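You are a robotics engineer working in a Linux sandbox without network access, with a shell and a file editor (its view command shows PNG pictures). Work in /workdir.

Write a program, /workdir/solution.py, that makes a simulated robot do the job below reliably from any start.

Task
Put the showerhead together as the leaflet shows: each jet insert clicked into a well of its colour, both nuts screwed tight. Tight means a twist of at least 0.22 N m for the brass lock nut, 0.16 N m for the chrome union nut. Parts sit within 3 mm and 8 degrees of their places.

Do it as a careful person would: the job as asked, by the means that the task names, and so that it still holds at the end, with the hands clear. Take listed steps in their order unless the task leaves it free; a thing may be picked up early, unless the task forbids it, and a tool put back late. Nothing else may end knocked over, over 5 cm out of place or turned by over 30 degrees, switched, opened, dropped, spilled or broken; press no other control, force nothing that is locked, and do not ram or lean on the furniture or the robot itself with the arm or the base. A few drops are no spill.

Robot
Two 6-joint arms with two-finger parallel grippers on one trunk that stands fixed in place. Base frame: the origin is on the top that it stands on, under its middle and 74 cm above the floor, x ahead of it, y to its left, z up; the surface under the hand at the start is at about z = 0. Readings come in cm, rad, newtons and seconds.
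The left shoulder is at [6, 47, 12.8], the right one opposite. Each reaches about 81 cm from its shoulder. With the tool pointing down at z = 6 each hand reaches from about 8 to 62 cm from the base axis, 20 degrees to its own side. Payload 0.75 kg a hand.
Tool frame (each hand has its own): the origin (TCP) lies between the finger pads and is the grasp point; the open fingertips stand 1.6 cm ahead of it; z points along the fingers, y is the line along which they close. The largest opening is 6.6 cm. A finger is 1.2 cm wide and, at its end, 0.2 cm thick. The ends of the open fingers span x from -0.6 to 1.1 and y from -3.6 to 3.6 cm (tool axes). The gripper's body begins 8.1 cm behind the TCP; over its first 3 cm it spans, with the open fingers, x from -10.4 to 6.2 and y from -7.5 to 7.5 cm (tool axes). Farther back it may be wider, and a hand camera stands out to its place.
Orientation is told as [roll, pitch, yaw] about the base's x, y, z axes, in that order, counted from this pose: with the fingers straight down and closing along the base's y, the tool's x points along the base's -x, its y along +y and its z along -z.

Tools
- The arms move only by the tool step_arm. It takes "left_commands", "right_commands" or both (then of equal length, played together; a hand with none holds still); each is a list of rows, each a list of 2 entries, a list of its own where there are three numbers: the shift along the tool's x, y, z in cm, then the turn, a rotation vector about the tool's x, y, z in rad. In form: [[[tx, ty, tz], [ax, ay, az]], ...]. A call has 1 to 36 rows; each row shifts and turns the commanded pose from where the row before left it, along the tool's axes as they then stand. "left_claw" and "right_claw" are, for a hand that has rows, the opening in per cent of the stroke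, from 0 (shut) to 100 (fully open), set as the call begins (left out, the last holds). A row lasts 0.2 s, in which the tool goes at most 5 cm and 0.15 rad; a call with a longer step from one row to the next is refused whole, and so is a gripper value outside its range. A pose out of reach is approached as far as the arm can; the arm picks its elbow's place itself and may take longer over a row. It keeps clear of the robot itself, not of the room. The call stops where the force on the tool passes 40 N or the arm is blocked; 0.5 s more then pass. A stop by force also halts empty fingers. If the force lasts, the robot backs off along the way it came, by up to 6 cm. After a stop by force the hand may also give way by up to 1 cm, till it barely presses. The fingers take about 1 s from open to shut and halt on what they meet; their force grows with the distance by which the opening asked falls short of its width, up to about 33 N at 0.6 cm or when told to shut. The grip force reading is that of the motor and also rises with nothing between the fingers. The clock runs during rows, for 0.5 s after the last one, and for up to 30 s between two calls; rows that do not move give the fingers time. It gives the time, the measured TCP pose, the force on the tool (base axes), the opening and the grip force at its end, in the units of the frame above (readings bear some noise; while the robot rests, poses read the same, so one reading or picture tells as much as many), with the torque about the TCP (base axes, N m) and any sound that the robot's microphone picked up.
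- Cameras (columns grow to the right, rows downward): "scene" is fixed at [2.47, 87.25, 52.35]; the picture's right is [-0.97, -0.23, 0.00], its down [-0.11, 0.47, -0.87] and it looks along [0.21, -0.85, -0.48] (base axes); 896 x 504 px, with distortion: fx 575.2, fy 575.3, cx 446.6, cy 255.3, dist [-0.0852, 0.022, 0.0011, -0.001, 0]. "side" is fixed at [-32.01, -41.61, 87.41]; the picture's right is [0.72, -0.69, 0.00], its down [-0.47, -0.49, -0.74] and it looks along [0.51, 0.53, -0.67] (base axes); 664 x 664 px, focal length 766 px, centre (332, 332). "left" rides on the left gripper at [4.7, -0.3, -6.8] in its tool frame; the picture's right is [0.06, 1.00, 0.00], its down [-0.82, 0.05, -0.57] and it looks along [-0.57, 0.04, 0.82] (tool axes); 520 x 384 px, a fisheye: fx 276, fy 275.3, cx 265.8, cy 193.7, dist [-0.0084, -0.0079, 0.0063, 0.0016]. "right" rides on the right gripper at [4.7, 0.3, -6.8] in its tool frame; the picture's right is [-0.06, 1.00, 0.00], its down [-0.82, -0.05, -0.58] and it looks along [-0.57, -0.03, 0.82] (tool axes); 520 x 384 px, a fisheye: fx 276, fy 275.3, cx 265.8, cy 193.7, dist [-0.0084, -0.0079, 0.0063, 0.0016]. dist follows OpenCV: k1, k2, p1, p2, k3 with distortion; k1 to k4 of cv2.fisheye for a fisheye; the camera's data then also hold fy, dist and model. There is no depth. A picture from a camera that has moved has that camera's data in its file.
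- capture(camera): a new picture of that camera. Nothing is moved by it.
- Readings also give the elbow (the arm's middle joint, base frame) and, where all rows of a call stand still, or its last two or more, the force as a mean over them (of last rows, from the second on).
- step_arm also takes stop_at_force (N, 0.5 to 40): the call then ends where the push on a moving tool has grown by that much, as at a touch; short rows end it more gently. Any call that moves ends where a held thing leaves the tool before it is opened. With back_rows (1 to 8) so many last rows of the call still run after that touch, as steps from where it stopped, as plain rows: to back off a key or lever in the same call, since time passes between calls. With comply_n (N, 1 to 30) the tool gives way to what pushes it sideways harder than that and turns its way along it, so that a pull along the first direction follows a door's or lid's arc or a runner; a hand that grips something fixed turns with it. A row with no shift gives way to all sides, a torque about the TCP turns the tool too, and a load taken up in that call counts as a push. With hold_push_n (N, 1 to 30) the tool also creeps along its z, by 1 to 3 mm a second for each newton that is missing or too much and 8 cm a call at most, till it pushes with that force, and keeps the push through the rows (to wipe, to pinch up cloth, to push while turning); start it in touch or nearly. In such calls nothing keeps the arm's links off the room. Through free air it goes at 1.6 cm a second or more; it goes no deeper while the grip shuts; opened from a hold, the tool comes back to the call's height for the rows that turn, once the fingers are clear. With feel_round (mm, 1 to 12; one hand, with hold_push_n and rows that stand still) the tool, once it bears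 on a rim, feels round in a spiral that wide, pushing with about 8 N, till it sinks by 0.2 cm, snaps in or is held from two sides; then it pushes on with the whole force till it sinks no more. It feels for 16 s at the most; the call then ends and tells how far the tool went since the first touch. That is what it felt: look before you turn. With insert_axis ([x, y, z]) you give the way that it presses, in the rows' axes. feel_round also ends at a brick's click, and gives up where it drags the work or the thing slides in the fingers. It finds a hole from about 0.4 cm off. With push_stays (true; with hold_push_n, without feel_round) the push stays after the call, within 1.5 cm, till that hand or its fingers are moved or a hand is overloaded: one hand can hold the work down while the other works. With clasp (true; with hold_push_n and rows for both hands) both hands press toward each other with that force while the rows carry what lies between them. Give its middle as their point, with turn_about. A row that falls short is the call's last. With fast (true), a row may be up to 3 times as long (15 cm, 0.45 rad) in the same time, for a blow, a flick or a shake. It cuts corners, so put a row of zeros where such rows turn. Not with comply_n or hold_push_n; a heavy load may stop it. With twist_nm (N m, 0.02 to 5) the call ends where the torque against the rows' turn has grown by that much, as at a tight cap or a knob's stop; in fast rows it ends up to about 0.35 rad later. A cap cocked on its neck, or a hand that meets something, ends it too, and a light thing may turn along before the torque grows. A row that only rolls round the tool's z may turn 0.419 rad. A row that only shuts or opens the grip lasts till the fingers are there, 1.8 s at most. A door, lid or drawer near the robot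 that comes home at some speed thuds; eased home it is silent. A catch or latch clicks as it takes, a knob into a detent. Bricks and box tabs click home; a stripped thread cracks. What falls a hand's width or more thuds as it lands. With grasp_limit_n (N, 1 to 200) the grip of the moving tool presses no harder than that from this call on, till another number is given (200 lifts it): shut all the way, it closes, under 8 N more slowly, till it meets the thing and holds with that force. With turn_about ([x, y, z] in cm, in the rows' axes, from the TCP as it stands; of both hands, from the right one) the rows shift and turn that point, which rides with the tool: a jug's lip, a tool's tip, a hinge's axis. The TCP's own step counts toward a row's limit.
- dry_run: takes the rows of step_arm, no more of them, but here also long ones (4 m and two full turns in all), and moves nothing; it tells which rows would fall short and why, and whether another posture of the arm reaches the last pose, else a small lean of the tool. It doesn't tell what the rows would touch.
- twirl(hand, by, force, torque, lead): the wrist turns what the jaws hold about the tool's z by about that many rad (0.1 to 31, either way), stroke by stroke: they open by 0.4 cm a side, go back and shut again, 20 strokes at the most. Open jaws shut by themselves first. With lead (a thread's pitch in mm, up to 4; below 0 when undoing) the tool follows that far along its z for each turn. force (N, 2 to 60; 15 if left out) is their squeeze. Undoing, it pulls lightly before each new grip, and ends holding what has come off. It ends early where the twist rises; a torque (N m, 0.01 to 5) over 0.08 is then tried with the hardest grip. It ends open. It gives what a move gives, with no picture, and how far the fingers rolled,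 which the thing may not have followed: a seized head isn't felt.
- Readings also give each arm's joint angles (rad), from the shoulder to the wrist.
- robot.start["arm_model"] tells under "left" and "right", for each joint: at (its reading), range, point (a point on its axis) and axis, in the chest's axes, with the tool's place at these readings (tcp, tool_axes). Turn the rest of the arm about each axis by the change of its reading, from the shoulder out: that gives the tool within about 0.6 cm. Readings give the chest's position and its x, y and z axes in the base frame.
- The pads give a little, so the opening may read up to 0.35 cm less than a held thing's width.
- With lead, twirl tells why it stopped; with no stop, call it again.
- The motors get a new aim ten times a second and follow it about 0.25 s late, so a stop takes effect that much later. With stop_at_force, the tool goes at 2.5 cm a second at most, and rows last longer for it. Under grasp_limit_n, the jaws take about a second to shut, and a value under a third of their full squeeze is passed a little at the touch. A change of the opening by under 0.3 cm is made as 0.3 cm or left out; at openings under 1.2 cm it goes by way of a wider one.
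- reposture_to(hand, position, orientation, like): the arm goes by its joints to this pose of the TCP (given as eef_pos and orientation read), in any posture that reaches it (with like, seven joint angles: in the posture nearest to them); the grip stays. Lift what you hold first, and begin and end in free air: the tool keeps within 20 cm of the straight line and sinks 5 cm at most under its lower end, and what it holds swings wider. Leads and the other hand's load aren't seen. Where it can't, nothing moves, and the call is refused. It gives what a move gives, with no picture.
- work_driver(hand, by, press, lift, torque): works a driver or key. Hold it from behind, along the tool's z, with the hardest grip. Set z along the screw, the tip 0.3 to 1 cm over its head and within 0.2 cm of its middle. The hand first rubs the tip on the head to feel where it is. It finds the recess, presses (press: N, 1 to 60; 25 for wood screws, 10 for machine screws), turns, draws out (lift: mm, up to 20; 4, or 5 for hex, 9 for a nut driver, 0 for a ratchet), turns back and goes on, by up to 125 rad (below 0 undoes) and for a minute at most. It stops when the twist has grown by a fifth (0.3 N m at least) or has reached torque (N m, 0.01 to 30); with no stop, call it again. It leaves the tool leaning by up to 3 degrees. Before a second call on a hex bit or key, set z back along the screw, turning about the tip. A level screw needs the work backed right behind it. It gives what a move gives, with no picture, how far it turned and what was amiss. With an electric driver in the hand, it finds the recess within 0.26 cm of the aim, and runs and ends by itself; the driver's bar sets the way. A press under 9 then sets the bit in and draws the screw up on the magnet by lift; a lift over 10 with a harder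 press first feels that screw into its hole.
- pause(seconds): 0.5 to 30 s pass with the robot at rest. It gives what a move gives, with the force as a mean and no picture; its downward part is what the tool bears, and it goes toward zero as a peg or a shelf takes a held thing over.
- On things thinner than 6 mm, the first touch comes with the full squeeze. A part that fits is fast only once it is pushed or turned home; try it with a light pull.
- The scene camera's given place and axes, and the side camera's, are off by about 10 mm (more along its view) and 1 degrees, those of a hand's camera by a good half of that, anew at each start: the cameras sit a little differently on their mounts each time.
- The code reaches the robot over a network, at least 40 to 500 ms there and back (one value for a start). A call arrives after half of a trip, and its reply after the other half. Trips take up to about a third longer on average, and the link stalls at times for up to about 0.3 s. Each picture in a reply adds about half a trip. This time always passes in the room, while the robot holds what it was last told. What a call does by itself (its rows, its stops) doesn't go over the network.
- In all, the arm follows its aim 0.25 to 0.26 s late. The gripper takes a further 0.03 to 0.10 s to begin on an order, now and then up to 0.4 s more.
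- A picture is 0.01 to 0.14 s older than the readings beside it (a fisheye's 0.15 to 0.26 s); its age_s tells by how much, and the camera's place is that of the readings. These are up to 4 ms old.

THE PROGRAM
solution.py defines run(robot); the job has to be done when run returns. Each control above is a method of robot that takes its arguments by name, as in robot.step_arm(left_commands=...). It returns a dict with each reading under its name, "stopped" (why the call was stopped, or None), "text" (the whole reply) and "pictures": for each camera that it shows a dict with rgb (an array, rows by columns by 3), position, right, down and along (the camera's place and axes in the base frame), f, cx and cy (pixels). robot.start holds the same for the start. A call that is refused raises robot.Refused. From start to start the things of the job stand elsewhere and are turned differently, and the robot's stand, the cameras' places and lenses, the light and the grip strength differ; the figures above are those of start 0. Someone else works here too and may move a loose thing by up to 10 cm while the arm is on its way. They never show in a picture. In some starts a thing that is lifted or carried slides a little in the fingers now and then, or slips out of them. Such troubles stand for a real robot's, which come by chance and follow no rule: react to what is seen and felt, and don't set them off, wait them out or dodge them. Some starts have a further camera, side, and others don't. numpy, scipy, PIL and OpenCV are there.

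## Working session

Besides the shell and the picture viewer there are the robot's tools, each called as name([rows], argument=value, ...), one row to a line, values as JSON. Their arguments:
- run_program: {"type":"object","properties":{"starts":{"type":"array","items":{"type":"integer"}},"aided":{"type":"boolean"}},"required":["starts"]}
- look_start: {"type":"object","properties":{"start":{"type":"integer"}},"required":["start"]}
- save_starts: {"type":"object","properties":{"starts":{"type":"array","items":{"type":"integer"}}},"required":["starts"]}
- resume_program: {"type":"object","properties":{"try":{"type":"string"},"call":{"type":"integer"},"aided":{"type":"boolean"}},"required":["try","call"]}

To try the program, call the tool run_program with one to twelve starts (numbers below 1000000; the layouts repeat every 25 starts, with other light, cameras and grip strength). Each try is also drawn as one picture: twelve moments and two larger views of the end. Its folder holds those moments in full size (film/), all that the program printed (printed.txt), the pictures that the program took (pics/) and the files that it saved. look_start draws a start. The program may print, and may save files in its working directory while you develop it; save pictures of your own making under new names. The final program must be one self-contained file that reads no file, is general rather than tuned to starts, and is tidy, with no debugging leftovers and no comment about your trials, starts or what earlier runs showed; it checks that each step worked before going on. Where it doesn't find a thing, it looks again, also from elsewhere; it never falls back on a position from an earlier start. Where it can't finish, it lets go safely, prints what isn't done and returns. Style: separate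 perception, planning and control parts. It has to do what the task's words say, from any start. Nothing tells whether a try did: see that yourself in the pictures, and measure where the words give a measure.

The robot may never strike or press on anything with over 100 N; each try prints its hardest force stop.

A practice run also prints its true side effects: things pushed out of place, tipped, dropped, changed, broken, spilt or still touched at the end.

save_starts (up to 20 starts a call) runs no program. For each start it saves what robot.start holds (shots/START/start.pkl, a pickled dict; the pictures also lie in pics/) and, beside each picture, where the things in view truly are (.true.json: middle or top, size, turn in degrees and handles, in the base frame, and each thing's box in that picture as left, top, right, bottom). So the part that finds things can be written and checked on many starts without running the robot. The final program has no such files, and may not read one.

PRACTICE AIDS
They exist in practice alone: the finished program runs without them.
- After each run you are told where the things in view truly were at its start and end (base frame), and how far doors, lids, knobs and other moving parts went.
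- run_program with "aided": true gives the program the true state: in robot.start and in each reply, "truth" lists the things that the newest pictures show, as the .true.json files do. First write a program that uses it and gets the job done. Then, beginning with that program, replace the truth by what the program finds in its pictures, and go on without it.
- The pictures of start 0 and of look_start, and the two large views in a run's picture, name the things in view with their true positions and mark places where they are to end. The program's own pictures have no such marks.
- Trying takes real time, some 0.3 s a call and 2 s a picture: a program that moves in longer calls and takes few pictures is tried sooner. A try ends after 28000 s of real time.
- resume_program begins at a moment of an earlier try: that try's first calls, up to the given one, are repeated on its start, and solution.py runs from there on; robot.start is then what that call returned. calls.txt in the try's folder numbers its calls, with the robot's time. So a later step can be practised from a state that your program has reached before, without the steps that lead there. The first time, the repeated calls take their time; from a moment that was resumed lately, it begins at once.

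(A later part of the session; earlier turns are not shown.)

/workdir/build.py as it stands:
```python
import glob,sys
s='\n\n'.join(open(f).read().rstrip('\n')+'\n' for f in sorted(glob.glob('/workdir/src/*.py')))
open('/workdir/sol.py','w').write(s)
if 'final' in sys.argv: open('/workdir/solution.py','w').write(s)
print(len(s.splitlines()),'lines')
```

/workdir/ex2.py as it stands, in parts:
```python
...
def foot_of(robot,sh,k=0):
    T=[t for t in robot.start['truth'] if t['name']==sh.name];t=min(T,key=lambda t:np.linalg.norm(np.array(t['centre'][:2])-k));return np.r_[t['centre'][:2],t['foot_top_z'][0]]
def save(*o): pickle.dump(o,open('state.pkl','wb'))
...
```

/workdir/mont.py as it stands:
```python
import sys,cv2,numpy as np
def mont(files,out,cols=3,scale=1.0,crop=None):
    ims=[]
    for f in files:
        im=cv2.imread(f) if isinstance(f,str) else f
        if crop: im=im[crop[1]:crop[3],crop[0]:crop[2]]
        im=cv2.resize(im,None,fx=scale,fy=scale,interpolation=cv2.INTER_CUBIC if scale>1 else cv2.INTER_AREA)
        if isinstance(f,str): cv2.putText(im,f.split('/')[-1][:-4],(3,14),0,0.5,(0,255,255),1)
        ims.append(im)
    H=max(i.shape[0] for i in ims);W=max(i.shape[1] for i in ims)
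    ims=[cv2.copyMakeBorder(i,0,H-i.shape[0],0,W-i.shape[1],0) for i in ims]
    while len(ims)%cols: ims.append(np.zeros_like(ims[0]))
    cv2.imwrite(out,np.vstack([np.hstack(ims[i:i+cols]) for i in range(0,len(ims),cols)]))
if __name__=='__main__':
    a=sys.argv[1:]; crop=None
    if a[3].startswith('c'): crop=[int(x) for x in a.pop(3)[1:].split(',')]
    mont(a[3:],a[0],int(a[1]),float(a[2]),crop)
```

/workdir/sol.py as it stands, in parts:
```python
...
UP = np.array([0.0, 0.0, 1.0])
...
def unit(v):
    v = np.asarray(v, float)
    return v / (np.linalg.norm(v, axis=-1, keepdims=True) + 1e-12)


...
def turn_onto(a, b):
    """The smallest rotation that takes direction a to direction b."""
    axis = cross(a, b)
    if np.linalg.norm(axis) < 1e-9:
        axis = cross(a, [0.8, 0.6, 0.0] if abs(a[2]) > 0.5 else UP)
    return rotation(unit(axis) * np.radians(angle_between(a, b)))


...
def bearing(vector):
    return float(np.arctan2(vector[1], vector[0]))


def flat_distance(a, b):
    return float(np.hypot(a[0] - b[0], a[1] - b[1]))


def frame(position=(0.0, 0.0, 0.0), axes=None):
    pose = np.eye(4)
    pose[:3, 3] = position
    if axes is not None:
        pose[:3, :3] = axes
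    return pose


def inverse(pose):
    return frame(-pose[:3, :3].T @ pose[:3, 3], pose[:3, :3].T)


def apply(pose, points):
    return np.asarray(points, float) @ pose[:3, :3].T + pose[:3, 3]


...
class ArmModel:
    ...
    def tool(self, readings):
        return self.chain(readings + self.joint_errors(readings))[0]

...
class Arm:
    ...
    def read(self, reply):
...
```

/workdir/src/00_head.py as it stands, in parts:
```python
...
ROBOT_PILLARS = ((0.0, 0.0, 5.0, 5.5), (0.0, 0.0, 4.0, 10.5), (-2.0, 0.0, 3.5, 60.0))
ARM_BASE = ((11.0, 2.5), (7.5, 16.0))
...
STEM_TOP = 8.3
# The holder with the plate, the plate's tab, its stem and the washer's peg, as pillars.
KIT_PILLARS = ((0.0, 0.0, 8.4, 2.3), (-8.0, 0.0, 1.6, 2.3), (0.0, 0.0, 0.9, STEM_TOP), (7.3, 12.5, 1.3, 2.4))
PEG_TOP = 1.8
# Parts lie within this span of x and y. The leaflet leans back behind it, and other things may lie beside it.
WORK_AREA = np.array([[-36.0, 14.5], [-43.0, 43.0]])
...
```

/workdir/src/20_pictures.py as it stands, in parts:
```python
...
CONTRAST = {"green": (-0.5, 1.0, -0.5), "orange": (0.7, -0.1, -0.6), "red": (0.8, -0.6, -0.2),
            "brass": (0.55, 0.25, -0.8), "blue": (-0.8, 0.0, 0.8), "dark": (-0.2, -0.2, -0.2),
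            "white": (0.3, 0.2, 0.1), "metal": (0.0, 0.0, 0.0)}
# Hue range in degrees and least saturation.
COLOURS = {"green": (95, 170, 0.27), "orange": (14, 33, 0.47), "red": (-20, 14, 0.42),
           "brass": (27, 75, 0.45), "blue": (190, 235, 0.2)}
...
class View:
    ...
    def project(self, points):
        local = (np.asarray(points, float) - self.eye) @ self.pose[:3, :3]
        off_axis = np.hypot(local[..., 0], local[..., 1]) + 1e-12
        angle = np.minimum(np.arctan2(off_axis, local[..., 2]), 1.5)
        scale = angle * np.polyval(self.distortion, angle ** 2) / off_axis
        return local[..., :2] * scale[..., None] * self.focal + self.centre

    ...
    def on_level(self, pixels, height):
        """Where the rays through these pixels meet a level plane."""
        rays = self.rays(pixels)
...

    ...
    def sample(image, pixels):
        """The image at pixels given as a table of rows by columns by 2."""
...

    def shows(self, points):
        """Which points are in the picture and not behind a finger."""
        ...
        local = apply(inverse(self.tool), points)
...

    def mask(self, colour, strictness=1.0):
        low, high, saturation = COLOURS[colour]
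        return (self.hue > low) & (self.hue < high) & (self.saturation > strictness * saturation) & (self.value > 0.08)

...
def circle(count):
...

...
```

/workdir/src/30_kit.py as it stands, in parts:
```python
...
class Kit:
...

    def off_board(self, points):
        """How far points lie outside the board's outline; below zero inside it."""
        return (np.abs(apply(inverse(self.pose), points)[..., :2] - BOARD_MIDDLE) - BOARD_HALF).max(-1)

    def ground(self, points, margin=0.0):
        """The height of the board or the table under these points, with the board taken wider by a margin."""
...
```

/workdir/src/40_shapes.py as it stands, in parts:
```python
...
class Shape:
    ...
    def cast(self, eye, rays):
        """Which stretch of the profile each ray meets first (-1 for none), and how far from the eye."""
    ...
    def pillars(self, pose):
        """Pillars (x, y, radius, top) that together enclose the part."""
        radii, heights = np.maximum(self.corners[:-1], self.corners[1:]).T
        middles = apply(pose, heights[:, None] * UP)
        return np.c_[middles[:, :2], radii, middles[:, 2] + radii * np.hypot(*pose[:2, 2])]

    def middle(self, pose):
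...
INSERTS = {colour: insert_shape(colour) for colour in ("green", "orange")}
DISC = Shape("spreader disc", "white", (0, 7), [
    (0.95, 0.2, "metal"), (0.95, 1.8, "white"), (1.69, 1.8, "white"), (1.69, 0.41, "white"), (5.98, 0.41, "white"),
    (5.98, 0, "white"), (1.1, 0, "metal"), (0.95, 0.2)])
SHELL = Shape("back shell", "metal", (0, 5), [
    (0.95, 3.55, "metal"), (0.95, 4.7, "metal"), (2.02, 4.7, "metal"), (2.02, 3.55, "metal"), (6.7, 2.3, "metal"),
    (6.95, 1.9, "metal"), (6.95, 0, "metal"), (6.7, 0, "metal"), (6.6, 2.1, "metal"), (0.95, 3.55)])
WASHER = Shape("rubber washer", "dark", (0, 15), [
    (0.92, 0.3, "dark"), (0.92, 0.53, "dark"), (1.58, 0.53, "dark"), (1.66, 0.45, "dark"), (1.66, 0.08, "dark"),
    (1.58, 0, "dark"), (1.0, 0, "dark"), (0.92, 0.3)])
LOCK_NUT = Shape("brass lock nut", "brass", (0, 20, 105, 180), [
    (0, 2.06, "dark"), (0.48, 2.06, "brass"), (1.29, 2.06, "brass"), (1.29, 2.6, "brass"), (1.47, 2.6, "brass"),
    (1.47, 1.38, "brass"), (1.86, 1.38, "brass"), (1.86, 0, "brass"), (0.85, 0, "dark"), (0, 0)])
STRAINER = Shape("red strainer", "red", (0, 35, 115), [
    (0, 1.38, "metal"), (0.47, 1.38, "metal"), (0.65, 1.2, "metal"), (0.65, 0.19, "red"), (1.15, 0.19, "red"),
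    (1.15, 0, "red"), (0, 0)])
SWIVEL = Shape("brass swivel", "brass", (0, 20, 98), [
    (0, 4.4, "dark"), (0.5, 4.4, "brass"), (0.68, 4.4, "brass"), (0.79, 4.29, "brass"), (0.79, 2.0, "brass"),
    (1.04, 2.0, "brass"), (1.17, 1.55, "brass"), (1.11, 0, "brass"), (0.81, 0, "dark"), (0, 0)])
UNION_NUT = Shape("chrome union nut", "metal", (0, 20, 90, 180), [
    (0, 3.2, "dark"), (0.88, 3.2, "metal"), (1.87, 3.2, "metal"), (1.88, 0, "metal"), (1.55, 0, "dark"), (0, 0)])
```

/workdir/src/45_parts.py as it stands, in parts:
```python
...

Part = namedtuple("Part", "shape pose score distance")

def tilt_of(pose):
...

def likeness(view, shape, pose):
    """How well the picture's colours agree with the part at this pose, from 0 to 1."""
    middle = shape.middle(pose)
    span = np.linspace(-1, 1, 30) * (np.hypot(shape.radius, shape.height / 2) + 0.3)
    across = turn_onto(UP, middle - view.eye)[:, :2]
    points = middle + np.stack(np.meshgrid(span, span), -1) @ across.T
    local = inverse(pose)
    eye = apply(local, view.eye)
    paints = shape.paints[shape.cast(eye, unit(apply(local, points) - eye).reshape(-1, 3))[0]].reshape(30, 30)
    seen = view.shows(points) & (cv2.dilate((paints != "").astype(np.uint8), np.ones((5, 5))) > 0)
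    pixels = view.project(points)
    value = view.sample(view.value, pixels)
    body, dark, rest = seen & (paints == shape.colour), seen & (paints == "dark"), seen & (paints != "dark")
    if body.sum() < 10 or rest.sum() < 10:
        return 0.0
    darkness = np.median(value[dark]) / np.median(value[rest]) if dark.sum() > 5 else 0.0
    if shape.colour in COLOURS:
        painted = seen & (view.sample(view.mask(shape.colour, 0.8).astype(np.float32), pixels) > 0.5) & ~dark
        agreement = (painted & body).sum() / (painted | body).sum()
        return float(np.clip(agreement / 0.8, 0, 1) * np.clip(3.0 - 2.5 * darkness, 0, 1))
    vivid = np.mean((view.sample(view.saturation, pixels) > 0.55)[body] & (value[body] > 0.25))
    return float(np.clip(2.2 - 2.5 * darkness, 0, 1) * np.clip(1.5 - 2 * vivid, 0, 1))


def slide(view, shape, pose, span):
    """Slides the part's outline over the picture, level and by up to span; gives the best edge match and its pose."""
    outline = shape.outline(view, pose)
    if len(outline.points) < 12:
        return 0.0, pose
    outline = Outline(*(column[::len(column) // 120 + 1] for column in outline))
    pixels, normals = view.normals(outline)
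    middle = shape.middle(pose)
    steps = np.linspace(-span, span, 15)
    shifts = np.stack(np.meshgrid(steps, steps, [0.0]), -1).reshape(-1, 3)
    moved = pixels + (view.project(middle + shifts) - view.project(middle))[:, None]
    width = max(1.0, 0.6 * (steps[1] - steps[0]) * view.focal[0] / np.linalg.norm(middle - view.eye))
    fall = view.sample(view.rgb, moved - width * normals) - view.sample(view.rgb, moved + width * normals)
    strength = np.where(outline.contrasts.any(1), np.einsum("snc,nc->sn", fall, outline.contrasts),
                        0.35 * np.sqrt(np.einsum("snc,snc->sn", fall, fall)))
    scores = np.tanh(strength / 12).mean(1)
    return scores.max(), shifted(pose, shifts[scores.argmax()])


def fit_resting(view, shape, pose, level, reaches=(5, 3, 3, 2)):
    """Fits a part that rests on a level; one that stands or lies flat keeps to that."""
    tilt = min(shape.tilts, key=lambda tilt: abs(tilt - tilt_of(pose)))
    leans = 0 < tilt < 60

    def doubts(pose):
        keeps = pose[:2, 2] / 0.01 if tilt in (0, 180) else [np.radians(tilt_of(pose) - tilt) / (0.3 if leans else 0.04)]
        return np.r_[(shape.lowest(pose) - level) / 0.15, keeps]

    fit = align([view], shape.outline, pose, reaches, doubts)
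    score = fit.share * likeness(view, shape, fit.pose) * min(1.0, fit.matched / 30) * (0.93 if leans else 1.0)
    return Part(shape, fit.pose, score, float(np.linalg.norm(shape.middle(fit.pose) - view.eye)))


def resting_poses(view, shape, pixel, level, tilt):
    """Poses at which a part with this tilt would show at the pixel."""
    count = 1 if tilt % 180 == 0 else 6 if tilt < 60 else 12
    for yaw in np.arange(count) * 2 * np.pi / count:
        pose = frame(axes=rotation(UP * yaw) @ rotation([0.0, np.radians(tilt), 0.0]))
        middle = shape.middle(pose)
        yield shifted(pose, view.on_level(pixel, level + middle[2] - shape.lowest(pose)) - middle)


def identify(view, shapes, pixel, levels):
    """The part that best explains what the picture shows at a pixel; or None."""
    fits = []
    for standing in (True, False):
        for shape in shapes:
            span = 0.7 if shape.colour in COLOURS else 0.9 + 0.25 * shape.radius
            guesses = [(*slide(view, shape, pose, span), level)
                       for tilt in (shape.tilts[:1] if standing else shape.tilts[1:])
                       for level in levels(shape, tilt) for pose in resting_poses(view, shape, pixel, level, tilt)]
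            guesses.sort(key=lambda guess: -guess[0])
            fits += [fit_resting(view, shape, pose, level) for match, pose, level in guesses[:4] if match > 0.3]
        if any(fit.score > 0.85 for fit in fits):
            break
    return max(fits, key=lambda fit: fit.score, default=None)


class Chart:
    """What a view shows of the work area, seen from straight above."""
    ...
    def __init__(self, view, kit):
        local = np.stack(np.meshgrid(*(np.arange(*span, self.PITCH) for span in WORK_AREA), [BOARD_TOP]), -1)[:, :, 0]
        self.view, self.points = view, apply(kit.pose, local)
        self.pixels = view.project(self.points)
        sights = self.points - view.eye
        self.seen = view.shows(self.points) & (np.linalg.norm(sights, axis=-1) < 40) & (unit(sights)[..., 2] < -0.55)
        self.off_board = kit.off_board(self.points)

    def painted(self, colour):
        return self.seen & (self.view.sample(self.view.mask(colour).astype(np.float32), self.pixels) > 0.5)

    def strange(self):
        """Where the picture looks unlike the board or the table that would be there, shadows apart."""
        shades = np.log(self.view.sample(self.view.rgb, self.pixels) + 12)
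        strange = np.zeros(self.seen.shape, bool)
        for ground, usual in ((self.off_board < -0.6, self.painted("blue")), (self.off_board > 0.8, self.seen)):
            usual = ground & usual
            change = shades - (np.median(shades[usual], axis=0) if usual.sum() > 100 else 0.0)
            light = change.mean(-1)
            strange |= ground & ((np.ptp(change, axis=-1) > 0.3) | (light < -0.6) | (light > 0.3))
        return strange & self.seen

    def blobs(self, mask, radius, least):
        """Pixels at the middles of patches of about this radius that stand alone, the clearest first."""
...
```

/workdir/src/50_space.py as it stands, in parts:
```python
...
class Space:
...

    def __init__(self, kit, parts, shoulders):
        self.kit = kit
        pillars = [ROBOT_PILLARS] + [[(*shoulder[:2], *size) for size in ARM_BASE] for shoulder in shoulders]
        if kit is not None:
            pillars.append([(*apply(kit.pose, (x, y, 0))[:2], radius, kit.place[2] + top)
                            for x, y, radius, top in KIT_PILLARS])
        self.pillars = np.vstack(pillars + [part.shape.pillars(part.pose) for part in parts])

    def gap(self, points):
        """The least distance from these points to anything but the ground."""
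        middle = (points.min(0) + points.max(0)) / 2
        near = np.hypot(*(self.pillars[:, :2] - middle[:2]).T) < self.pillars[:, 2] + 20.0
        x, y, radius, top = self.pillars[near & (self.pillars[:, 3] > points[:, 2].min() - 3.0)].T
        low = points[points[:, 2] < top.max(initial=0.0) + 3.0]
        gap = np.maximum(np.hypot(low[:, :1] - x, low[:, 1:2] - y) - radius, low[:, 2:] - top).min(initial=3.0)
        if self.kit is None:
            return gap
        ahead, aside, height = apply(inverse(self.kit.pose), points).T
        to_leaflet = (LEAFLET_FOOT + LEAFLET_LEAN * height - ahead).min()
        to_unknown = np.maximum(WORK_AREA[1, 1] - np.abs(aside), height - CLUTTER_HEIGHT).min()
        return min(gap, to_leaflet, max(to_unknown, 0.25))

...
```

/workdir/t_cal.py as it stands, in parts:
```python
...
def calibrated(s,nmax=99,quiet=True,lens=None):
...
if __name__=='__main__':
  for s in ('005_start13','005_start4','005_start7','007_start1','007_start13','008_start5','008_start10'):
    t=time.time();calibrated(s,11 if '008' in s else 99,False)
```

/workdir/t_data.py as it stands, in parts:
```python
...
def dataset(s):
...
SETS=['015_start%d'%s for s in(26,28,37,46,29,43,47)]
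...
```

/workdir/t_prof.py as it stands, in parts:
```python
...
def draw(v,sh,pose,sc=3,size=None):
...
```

View /workdir/v/a.png

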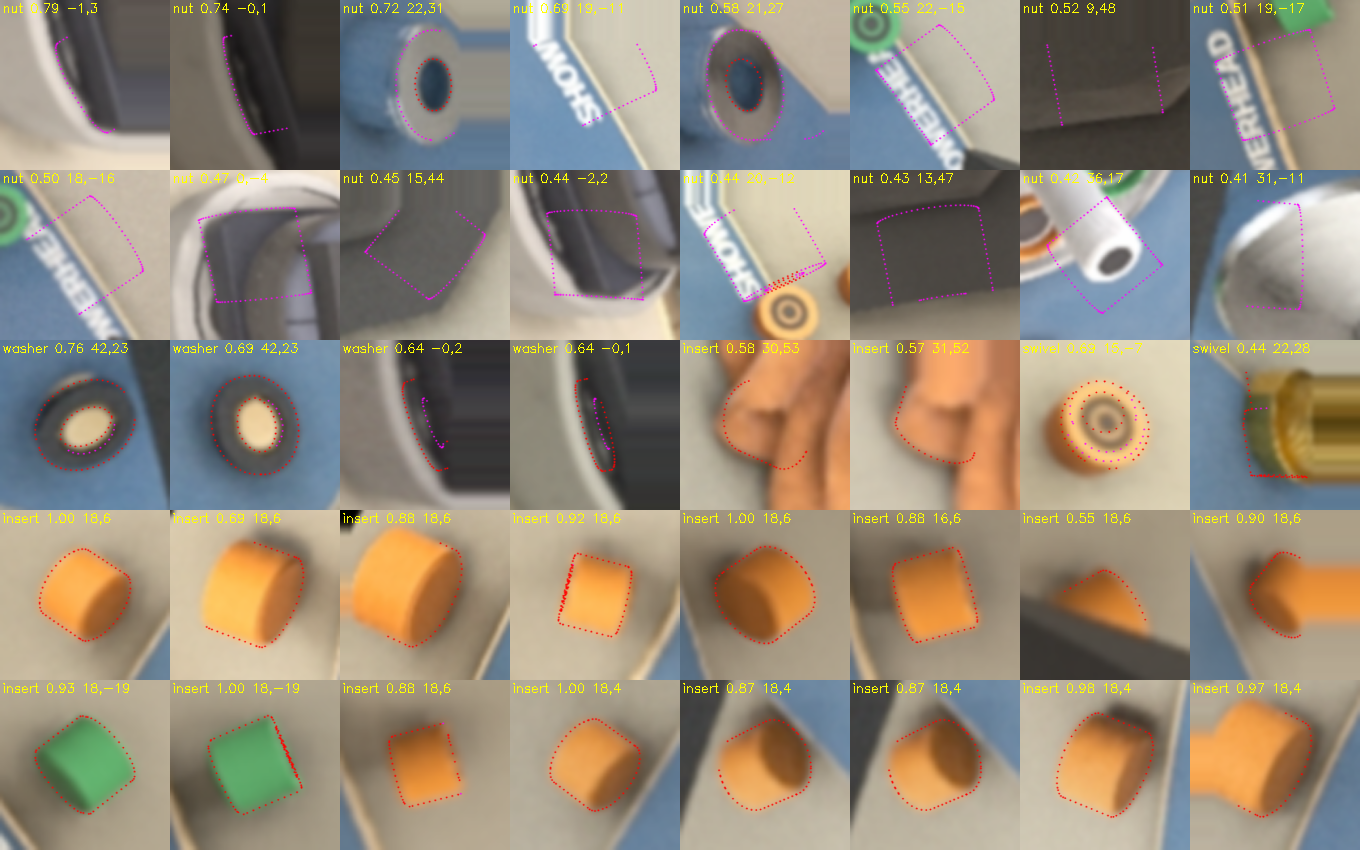

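```bash
cd /workdir && python3 - <<'EOF'
p='/workdir/src/45_parts.py';s=open(p).read()
a=s.index('def likeness');b=s.index('def slide')
s=s[:a]+'''def likeness(view, shape, pose):
    """How well the picture's colours agree with the part at this pose, and how much of it is in view; 0 to 1 each."""
    middle, local = shape.middle(pose), inverse(pose)
    span = np.linspace(-1, 1, 36) * (np.hypot(shape.radius, shape.height / 2) + 0.3)
    points = middle + np.stack(np.meshgrid(span, span), -1) @ turn_onto(UP, middle - view.eye)[:, :2].T
    eye = apply(local, view.eye)
    paints = shape.paints[shape.cast(eye, unit(apply(local, points) - eye).reshape(-1, 3))[0]].reshape(36, 36)
    seen = view.shows(points) & (cv2.dilate((paints != "").astype(np.uint8), np.ones((5, 5))) > 0)
    in_view = np.mean(seen[paints != ""])
    body, dark, rest = seen & (paints == shape.colour), seen & (paints == "dark"), seen & (paints != "dark")
    if body.sum() < 15 or rest.sum() < 15:
        return 0.0, in_view
    pixels = view.project(points)
    hue, saturation, value = (view.sample(image, pixels) for image in (view.hue, view.saturation, view.value))
    if shape.colour not in COLOURS:
        darkness = np.median(value[dark]) / np.median(value[rest]) if dark.sum() > 5 else float("dark" in shape.paints)
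        vivid = np.mean((saturation[body] > 0.55) & (value[body] > 0.25) & (hue[body] < 170))
        return float(np.clip(2.2 - 2.5 * darkness, 0, 1) * np.clip(1.5 - 2 * vivid, 0, 1)), in_view
    low, high, least = COLOURS[shape.colour]
    contrast = view.sample(view.rgb, pixels) @ CONTRAST[shape.colour]
    strong = np.maximum((contrast / max(np.percentile(contrast[body], 75), 10.0) - 0.45) / 0.3,
                        (saturation / max(np.percentile(saturation[body], 75), 1.2 * least) - 0.6) / 0.25)
    painted = np.clip(strong, 0, 1) * (hue > low - 4) * (hue < high + 4) * (saturation > 0.7 * least)
    blur = np.linalg.norm(middle - view.eye) / view.focal[0] / (span[1] - span[0])
    misses = cv2.GaussianBlur((paints == shape.colour).astype(float), (0, 0), blur) - painted
    misses = cv2.GaussianBlur(misses * seen, (0, 0), 1.0)
    return float(np.clip(1.1 - 1.5 * (misses ** 2).sum() / body.sum(), 0, 1.1) / 1.1), in_view


'''+s[b:]
s=s.replace('''    score = fit.share * likeness(view, shape, fit.pose) * min(1.0, fit.matched / 30) * (0.93 if leans else 1.0)
''','''    agreement, in_view = likeness(view, shape, fit.pose)
    score = np.sqrt(fit.share) * agreement if shape.colour in COLOURS else fit.share * agreement
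    score *= min(1.0, fit.matched / 40) * min(1.0, in_view / 0.75) * (1.0 if tilt == 0 else 0.95)
''')
s=s.replace('if any(fit.score > 0.85 for fit in fits):','if any(fit.score > 0.8 for fit in fits):')
s=s.replace('''        self.off_board = kit.off_board(self.points)
''','''        self.off_board = kit.off_board(self.points)

    def hide(self, pillars):
        """Leaves out what is taken up by these pillars or lies behind them."""
        hidden = np.zeros(self.view.value.shape, np.float32)
        for x, y, radius, top in pillars:
            heights = np.array([0.0, top / 2, top]).clip(0.0, self.view.eye[2] - 1.0)
            rings = [x, y, 0.0] + (radius + 0.25) * circle(16) + heights[:, None, None] * UP
            cv2.fillConvexPoly(hidden, cv2.convexHull(np.rint(self.view.project(rings.reshape(-1, 3))).astype(np.int32)), 1)
        self.seen &= self.view.sample(hidden, self.pixels) < 0.5
''')
s+='''

class World:
    """What is known of the table: the kit, the loose parts, the mounted ones, and how often each spot was seen."""

    FOUND = 0.55

    def __init__(self, shoulders):
        self.fixed = np.array([*ROBOT_PILLARS, *((x, y, *size) for x, y, _ in shoulders for size in ARM_BASE)])
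        self.kit, self.loose, self.mounted, self.looks = None, [], [], 0

    def pillars(self, parts=None):
        """Pillars (x, y, radius, top) round the robot, the kit with what is mounted on it, and the loose parts."""
        parts = self.mounted + (self.loose if parts is None else parts)
        return np.vstack([self.fixed] + ([] if self.kit is None else [self.kit.pillars()])
                         + [part.shape.pillars(part.pose) for part in parts])

    def found(self, shape):
        return sorted((part for part in self.loose if part.shape is shape and part.score > self.FOUND),
                      key=lambda part: -part.score)

    def left_to_mount(self, shape):
        return PARTS_LIST.count(shape) - sum(part.shape is shape for part in self.mounted)

    def missing(self):
        return [shape for shape in PARTS_LIST if len(self.found(shape)) < self.left_to_mount(shape)]

    def forget(self, part):
        self.loose = [other for other in self.loose if other is not part]

    def levels(self, view, pixel, shape):
        """The heights of what a part that shows at this pixel may rest on."""
        levels = {float(self.kit.ground(view.on_level(pixel, 1.5), margin)) for margin in (-1.5, 1.5)}
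        if shape is WASHER and flat_distance(view.on_level(pixel, PEG_TOP), self.kit.peg()) < 3.0:
            levels.add(self.kit.place[2] + PEG_TOP)
        return levels

    def recognise(self, view, shapes, pixel):
        shapes = [shape for shape in shapes if self.left_to_mount(shape)]
        return identify(view, shapes, pixel, lambda shape: self.levels(view, pixel, shape))

    def note(self, part):
        """Takes up a sighting in place of worse ones of the same spot; tells whether it was taken up."""
        middle = part.shape.middle(part.pose)
        rivals = [other for other in self.loose
                  if flat_distance(other.shape.middle(other.pose), middle) < 0.7 * (other.shape.radius + part.shape.radius)]
        if part.score < self.FOUND or any(worth(other) > worth(part) for other in rivals):
            return False
        for other in rivals:
            self.forget(other)
        self.loose.append(part)
        return True

    def update(self, view):
        """Checks the known parts against a view, and takes up what else it shows."""
        chart = Chart(view, self.kit)
        self.looks = self.looks + chart.seen
        chart.hide(self.pillars([]))
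        for part in list(self.loose):
            if not chart.shows(part.shape.middle(part.pose)):
                continue
            again = refit(view, part)
            if again.score < 0.3 and likeness(view, part.shape, part.pose)[1] > 0.9:
                self.forget(part)
                self.loose += [part._replace(score=part.score / 2)] * bool(part.score > self.FOUND)
            self.note(again)
            if again.score > min(0.8, part.score - 0.1):
                chart.hide(part.shape.pillars(again.pose))
        for shapes, colours, radius, least in SEARCHES:
            for pixel in chart.blobs(chart.painted(colours) if colours else chart.strange(), radius, least):
                part = self.recognise(view, shapes, pixel) if chart.shows(view.on_level(pixel, 1.0)) else None
                if part is not None and part.score > self.FOUND:
                    self.note(part)
                    chart.hide(part.shape.pillars(part.pose))


def worth(part):
    """A sighting counts the more, the better it fits and the nearer it was made."""
    return part.score - part.distance / 100


# What to look for: shapes, the colours of their patches (none: unlike the ground), and the patches' radius and fill.
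SEARCHES = (([DISC, SHELL], (), 6.0, 0.3), ([INSERTS["green"]], ("green",), 1.3, 0.3),
            ([INSERTS["orange"], LOCK_NUT, SWIVEL], ("orange", "brass"), 1.5, 0.3), ([STRAINER], ("red",), 1.2, 0.15),
            ([WASHER, UNION_NUT], (), 1.6, 0.2))
'''
s=s.replace('''def resting_poses''','''def refit(view, part):
    """A known part, fitted anew near where it was."""
    pose = slide(view, part.shape, part.pose, 0.8)[1]
    return fit_resting(view, part.shape, pose, part.level)


def resting_poses''')
s=s.replace('"shape pose score distance")','"shape pose level score distance", defaults=(0.0, 1.0, 0.0))')
s=s.replace('Part(shape, fit.pose, score,','Part(shape, fit.pose, level, score,')
s=s.replace('levels(shape, tilt)','levels(shape)')
s=s.replace('''    def painted(self, colour):
        return self.seen & (self.view.sample(self.view.mask(colour).astype(np.float32), self.pixels) > 0.5)
''','''    def shows(self, point):
        """Whether the spot behind this point, as the camera sees it, is in the chart and not left out."""
        behind = self.view.on_level(self.view.project(point), self.points[0, 0, 2])
        column, row = np.rint((apply(inverse(self.kit.pose), behind)[:2] - WORK_AREA[:, 0]) / self.PITCH).astype(int)
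        return 0 <= row < self.seen.shape[0] and 0 <= column < self.seen.shape[1] and self.seen[row, column]

    def painted(self, colours):
        mask = np.any([self.view.mask(colour) for colour in colours], axis=0)
        return self.seen & (self.view.sample(mask.astype(np.float32), self.pixels) > 0.5)
''').replace('self.painted("blue")','self.painted(["blue"])').replace('self.view, self.points = view, apply','self.view, self.kit, self.points = view, kit, apply')
s=s.replace('''        return strange & self.seen
''','''        coloured = self.painted(["green", "orange", "red", "brass"]).astype(np.uint8)
        return strange & self.seen & (cv2.dilate(coloured, np.ones((7, 7))) == 0)
''')
open(p,'w').write(s)
p='/workdir/src/40_shapes.py';s=open(p).read()
s+='''# In the leaflet's order.
PARTS_LIST = [*INSERTS.values()] * 3 + [DISC, SHELL, WASHER, LOCK_NUT, STRAINER, SWIVEL, UNION_NUT]
'''
s=s.replace('''        middles = apply(pose, heights[:, None] * UP)
        return np.c_[middles[:, :2], radii, middles[:, 2] + radii * np.hypot(*pose[:2, 2])]
''','''        middles = apply(pose, heights[:, None] * UP)
        return np.c_[middles[:, :2], radii, middles[:, 2] + radii * np.hypot(*pose[:2, 2])]
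''')
open(p,'w').write(s)
p='/workdir/src/30_kit.py';s=open(p).read()
s=s.replace('''    def off_board(self''','''    def peg(self):
        return apply(self.pose, (*PEG, PEG_TOP))

    def pillars(self):
        return np.c_[apply(self.pose, KIT_PILLARS[:, :3] * [1, 1, 0])[:, :2], KIT_PILLARS[:, 2:] + [0.0, self.place[2]]]

    def off_board(self''')
open(p,'w').write(s)
p='/workdir/src/00_head.py';s=open(p).read()
s=s.replace('''# The holder with the plate, the plate's tab, its stem and the washer's peg, as pillars.
KIT_PILLARS = ((0.0, 0.0, 8.4, 2.3), (-8.0, 0.0, 1.6, 2.3), (0.0, 0.0, 0.9, STEM_TOP), (7.3, 12.5, 1.3, 2.4))
PEG_TOP = 1.8
''','''PEG = (7.3, 12.5)
PEG_TOP = 1.8
# The plate's stem, the plate in its holder and the plate's tab, as pillars.
KIT_PILLARS = np.array([(0.0, 0.0, 0.9, STEM_TOP), (0.0, 0.0, 8.4, 2.3), (-8.0, 0.0, 1.6, 2.3)])
''')
open(p,'w').write(s)
p='/workdir/src/20_pictures.py';s=open(p).read()
s=s.replace('def mask(self, colour, strictness=1.0)','def mask(self, colour)').replace('strictness * saturation','saturation')
open(p,'w').write(s)
p='/workdir/src/50_space.py';s=open(p).read()
a=s.index('    def __init__(self, kit, parts');b=s.index('    def gap(self')
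s=s[:a]+'''    def __init__(self, world, without=None):
        self.kit = world.kit
        self.pillars = world.pillars([part for part in world.loose if part is not without])

'''+s[b:]
s=s.replace('''        middle = (points.min(0) + points.max(0)) / 2
''','''        middle = points.mean(0)
''')
open(p,'w').write(s)
EOF
python3 build.py; cat > t_det.py <<'EOF'
from t_data import *
import time
def judge(w,T,s=''):
    o=[];used=set()
    for t in T:
        if t['name'] not in [a.name for a in PARTS_LIST]: continue
        c=[p for p in w.loose if p.shape.name==t['name'] and np.linalg.norm(p.shape.middle(p.pose)-t['centre'])<1.5]
        n=t['name'].split()[-1][:3]
        if not c: o.append(f"NONE-{n}({t['centre'][0]:.0f},{t['centre'][1]:.0f})");continue
        p=c[0];used.add(id(p));e=p.shape.middle(p.pose)-t['centre'];dt=tilt_of(p.pose)-t['tilt']
        o.append(f"{n}{p.score:.2f}"+(f"/t{t['tilt']:.0f}{dt:+.0f}" if t['tilt']>3 or abs(dt)>3 else '')+(f"/e{np.linalg.norm(e):.1f}" if np.linalg.norm(e)>.65 else '')+(f"/h{np.degrees(bearing(p.pose[:3,2])):.0f}" if t['tilt']>60 else ''))
    o+=[f"FALSE-{p.shape.name}{p.score:.2f}({p.pose[0,3]:.0f},{p.pose[1,3]:.0f})" for p in w.loose if id(p) not in used]
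    return ' '.join(o)
if __name__=='__main__':
  for s in SETS[:int(sys.argv[1])]+sys.argv[2:]:
    kit,V,T=dataset(s);t0=time.time();w=World([(6,47,13),(6,-47,13)]);w.kit=kit
    for v in V: w.update(v)
    print(s[4:],round((time.time()-t0)/len(V),2),judge(w,T))
EOF
python3 t_det.py 7 005_start13 005_start4 005_start7
```

```text
1262 lines
start26 0.9 dis0.95 she0.72 was0.67/e1.0 str0.92 swi0.90/t98+0/h86 ins0.87 ins0.94 ins0.88/t30+60 ins0.92 ins0.92/e0.8 ins0.98 nut0.83 nut0.83
start28 0.76 dis0.89 she0.80 was0.79 str0.92/e0.8 swi0.91 ins0.89 ins0.94 ins0.92/t90+0/h-177 ins0.92/t90+3/h-176 ins0.81/t31-1/e0.8 ins0.94 nut0.77 nut0.89/t0+8
start37 0.64 dis0.89/t9-1 she0.83 was0.83 str0.90/t29-6 swi0.89/t98-3/h177 ins0.96 ins0.95 ins0.92 ins0.95 ins0.94 ins0.90 nut0.79/t19-2 nut0.98
start46 0.68 dis0.98 she0.87 was0.83 str0.90 swi0.90 ins0.92 ins0.95 ins0.93/t90-0/h-180 ins0.92/t33-1 ins0.88 ins0.91 nut0.83 nut0.90
start29 0.67 dis0.93 she0.78 was0.86 str0.96 swi0.92/t98-1/h-175 ins0.92 NONE-ins(31,-22) ins0.90/t28-2 ins0.96 ins0.96 ins0.72 nut0.86/e1.0 nut0.84
start43 0.63 dis0.87/t8-0 she0.94 was0.61/e0.9 str0.90 swi0.92/t98+0/h-177 ins0.92 NONE-ins(17,-23) ins0.95 ins0.96 NONE-ins(21,-15) NONE-ins(27,-20) nut0.88 nut0.80
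start47 0.91 dis0.93 she0.77 was0.59 str0.95 swi0.90/e0.7 ins0.91 NONE-ins(23,-16) ins0.93 ins0.92/t29+59 ins0.81 NONE-ins(23,-20) nut0.80 nut0.89/t23-3/e0.7 FALSE-orange jet insert0.56(31,53)
start13 0.65 dis0.84 she0.81 was0.86 str0.90 NONE-swi(28,41) NONE-ins(12,-10) ins0.96 ins0.89/t31-3 ins0.92/t90-0/h-179 ins0.94/t90+0/h-89 ins0.96 nut0.70/e0.9 nut0.56/t17-17 FALSE-orange jet insert0.70(27,42)
start4 0.8 dis0.90/e1.2 NONE-she(39,-12) was0.76/e1.2 str0.80/e1.2 NONE-swi(13,36) NONE-ins(8,5) NONE-ins(31,-22) NONE-ins(18,-9) ins0.96/e1.5 ins0.97/e1.4 NONE-ins(25,-16) nut0.74/e1.2 NONE-nut(13,26) FALSE-orange jet insert0.85(18,-9) FALSE-orange jet insert0.86(7,4) FALSE-green jet insert0.77(29,-22) FALSE-green jet insert0.97(24,-16) FALSE-back shell0.70(38,-13)
start7 0.76 NONE-dis(42,41) she0.76 was0.83 str0.92 swi0.76/t98-1/h173 ins0.96 ins0.94 ins0.95 ins0.92 ins0.92/t90-0/h174 ins0.96 NONE-nut(21,46) nut0.78 FALSE-brass swivel0.75(16,24)
```

```bash
cd /workdir && python3 - <<'EOF'
p='/workdir/src/45_parts.py';s=open(p).read()
s=s.replace("min(1.0, in_view / 0.75) * (1.0 if tilt == 0 else 0.95)","min(1.0, in_view / (0.75 if shape.radius < 3 else 0.45))")
s=s.replace("    return Part(shape, fit.pose, level, score,","    return Part(shape, fit.pose, level, score * (1.0 if tilt == 0 else 0.95),")
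s=s.replace('''    def note(self, part):''','''    def inspect(self, view, part):
        """The part as a near view shows it; None, and it is forgotten, where it is not there."""
        pixel = view.project(part.shape.middle(part.pose))
        again = refit(view, part)
        if again.score < 0.8 or tilt_of(again.pose) > 3.0:
            again = max(filter(None, [again, self.recognise(view, [part.shape], pixel)]), key=lambda fit: fit.score)
        self.forget(part)
        if again.score < 0.45:
            return None
        self.loose.append(again._replace(score=max(again.score, self.FOUND + 0.01)))
        return self.loose[-1]

    def note(self, part):''')
open(p,'w').write(s)
EOF
python3 build.py; cat > t_close.py <<'EOF'
from t_data import *
from t_cal import calibrated
from t_prof import draw
from mont import mont
import time
ALL={a.name:a for a in PARTS_LIST};rng=np.random.default_rng(0);ims=[]
for s in ('007_start1','007_start13','008_start5','008_start10'):
    cal,out=calibrated(s,11 if '008' in s else 99);w=World([(6,47,13),(6,-47,13)]);w.kit=cal.kit;o=[];t0=time.time();n=0
    for tag,v,T in out:
        if tag not in ALL: continue
        t=min([t for t in T if t['name']==tag],key=lambda t:np.linalg.norm(t['centre']-v.tool[:3,3]));sh=ALL[tag]
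        p=Part(sh,frame(t['centre']-sh.height/2*UP+[*rng.normal(0,.3,2),0]),t['foot_top_z'][0] if t['tilt']<3 else 0.)
        f=w.inspect(v,p);n+=1
        if f is None: o.append(tag[-4:]+':NONE');ims.append(draw(v,sh,p.pose));continue
        e=sh.middle(f.pose)-t['centre'];dt=tilt_of(f.pose)-t['tilt']
        o.append(f"{tag[-4:]}:{f.score:.2f},d{f.distance:.0f},z{e[2]:+.1f}"+(f",t{t['tilt']}{dt:+.0f}" if t['tilt']>3 or abs(dt)>2 else '')+(f",e{np.linalg.norm(e):.1f}" if np.linalg.norm(e)>.55 else ''))
        if f.score<.62 or abs(dt)>6: ims.append(draw(v,sh,f.pose));cv2.putText(ims[-1],o[-1],(3,14),0,.5,(0,255,255))
    print(s,round((time.time()-t0)/max(n,1),2),' '.join(o))
mont(ims[:15],'v/a.png',5,.85)
EOF
python3 t_close.py
```

```text
1274 lines
007_start1 0.07 disc:0.90,d11,z+0.1 disc:0.80,d10,z+0.1 sher:0.86,d10,z+0.0 sher:0.84,d9,z+0.0 iner:0.93,d11,z+0.1 iner:0.89,d10,z+0.0 ivel:0.92,d13,z+0.0,t98-1 ivel:0.93,d12,z+0.0,t98-0 ivel:0.86,d12,z+0.0,t98-1 ivel:0.81,d13,z+0.0,t98-1 ivel:0.85,d13,z+0.0,t98-1  nut:0.85,d11,z+0.0  nut:0.68,d10,z+0.0  nut:0.89,d11,z+0.1  nut:0.86,d10,z+0.0 hell:0.81,d12,z+0.1 hell:0.58,d10,z+0.1
007_start13 0.08 disc:0.89,d11,z+0.0 disc:0.81,d10,z+0.0 sher:0.65,d11,z-0.1 sher:0.86,d10,z-0.0 iner:0.95,d11,z+0.1 iner:0.89,d10,z+0.0 ivel:0.87,d12,z+0.1 ivel:0.84,d11,z+0.1 sert:0.89,d12,z-0.1,t90+1 sert:0.87,d11,z-0.1,t90+1 sert:0.90,d11,z-0.1,t90-1 sert:0.90,d12,z-0.1,t90-1 sert:0.88,d12,z-0.2,t90-0  nut:0.85,d11,z-0.0  nut:0.82,d10,z-0.0 hell:0.72,d12,z+0.1 hell:0.70,d11,z+0.0 sert:0.95,d12,z-0.0,t90-0 sert:0.95,d11,z-0.1,t90-0 sert:0.94,d11,z+0.0,t90-0 sert:0.90,d12,z-0.0,t90-1 sert:0.95,d12,z-0.0,t90-1
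008_start5 0.0 
008_start10 0.0 
```

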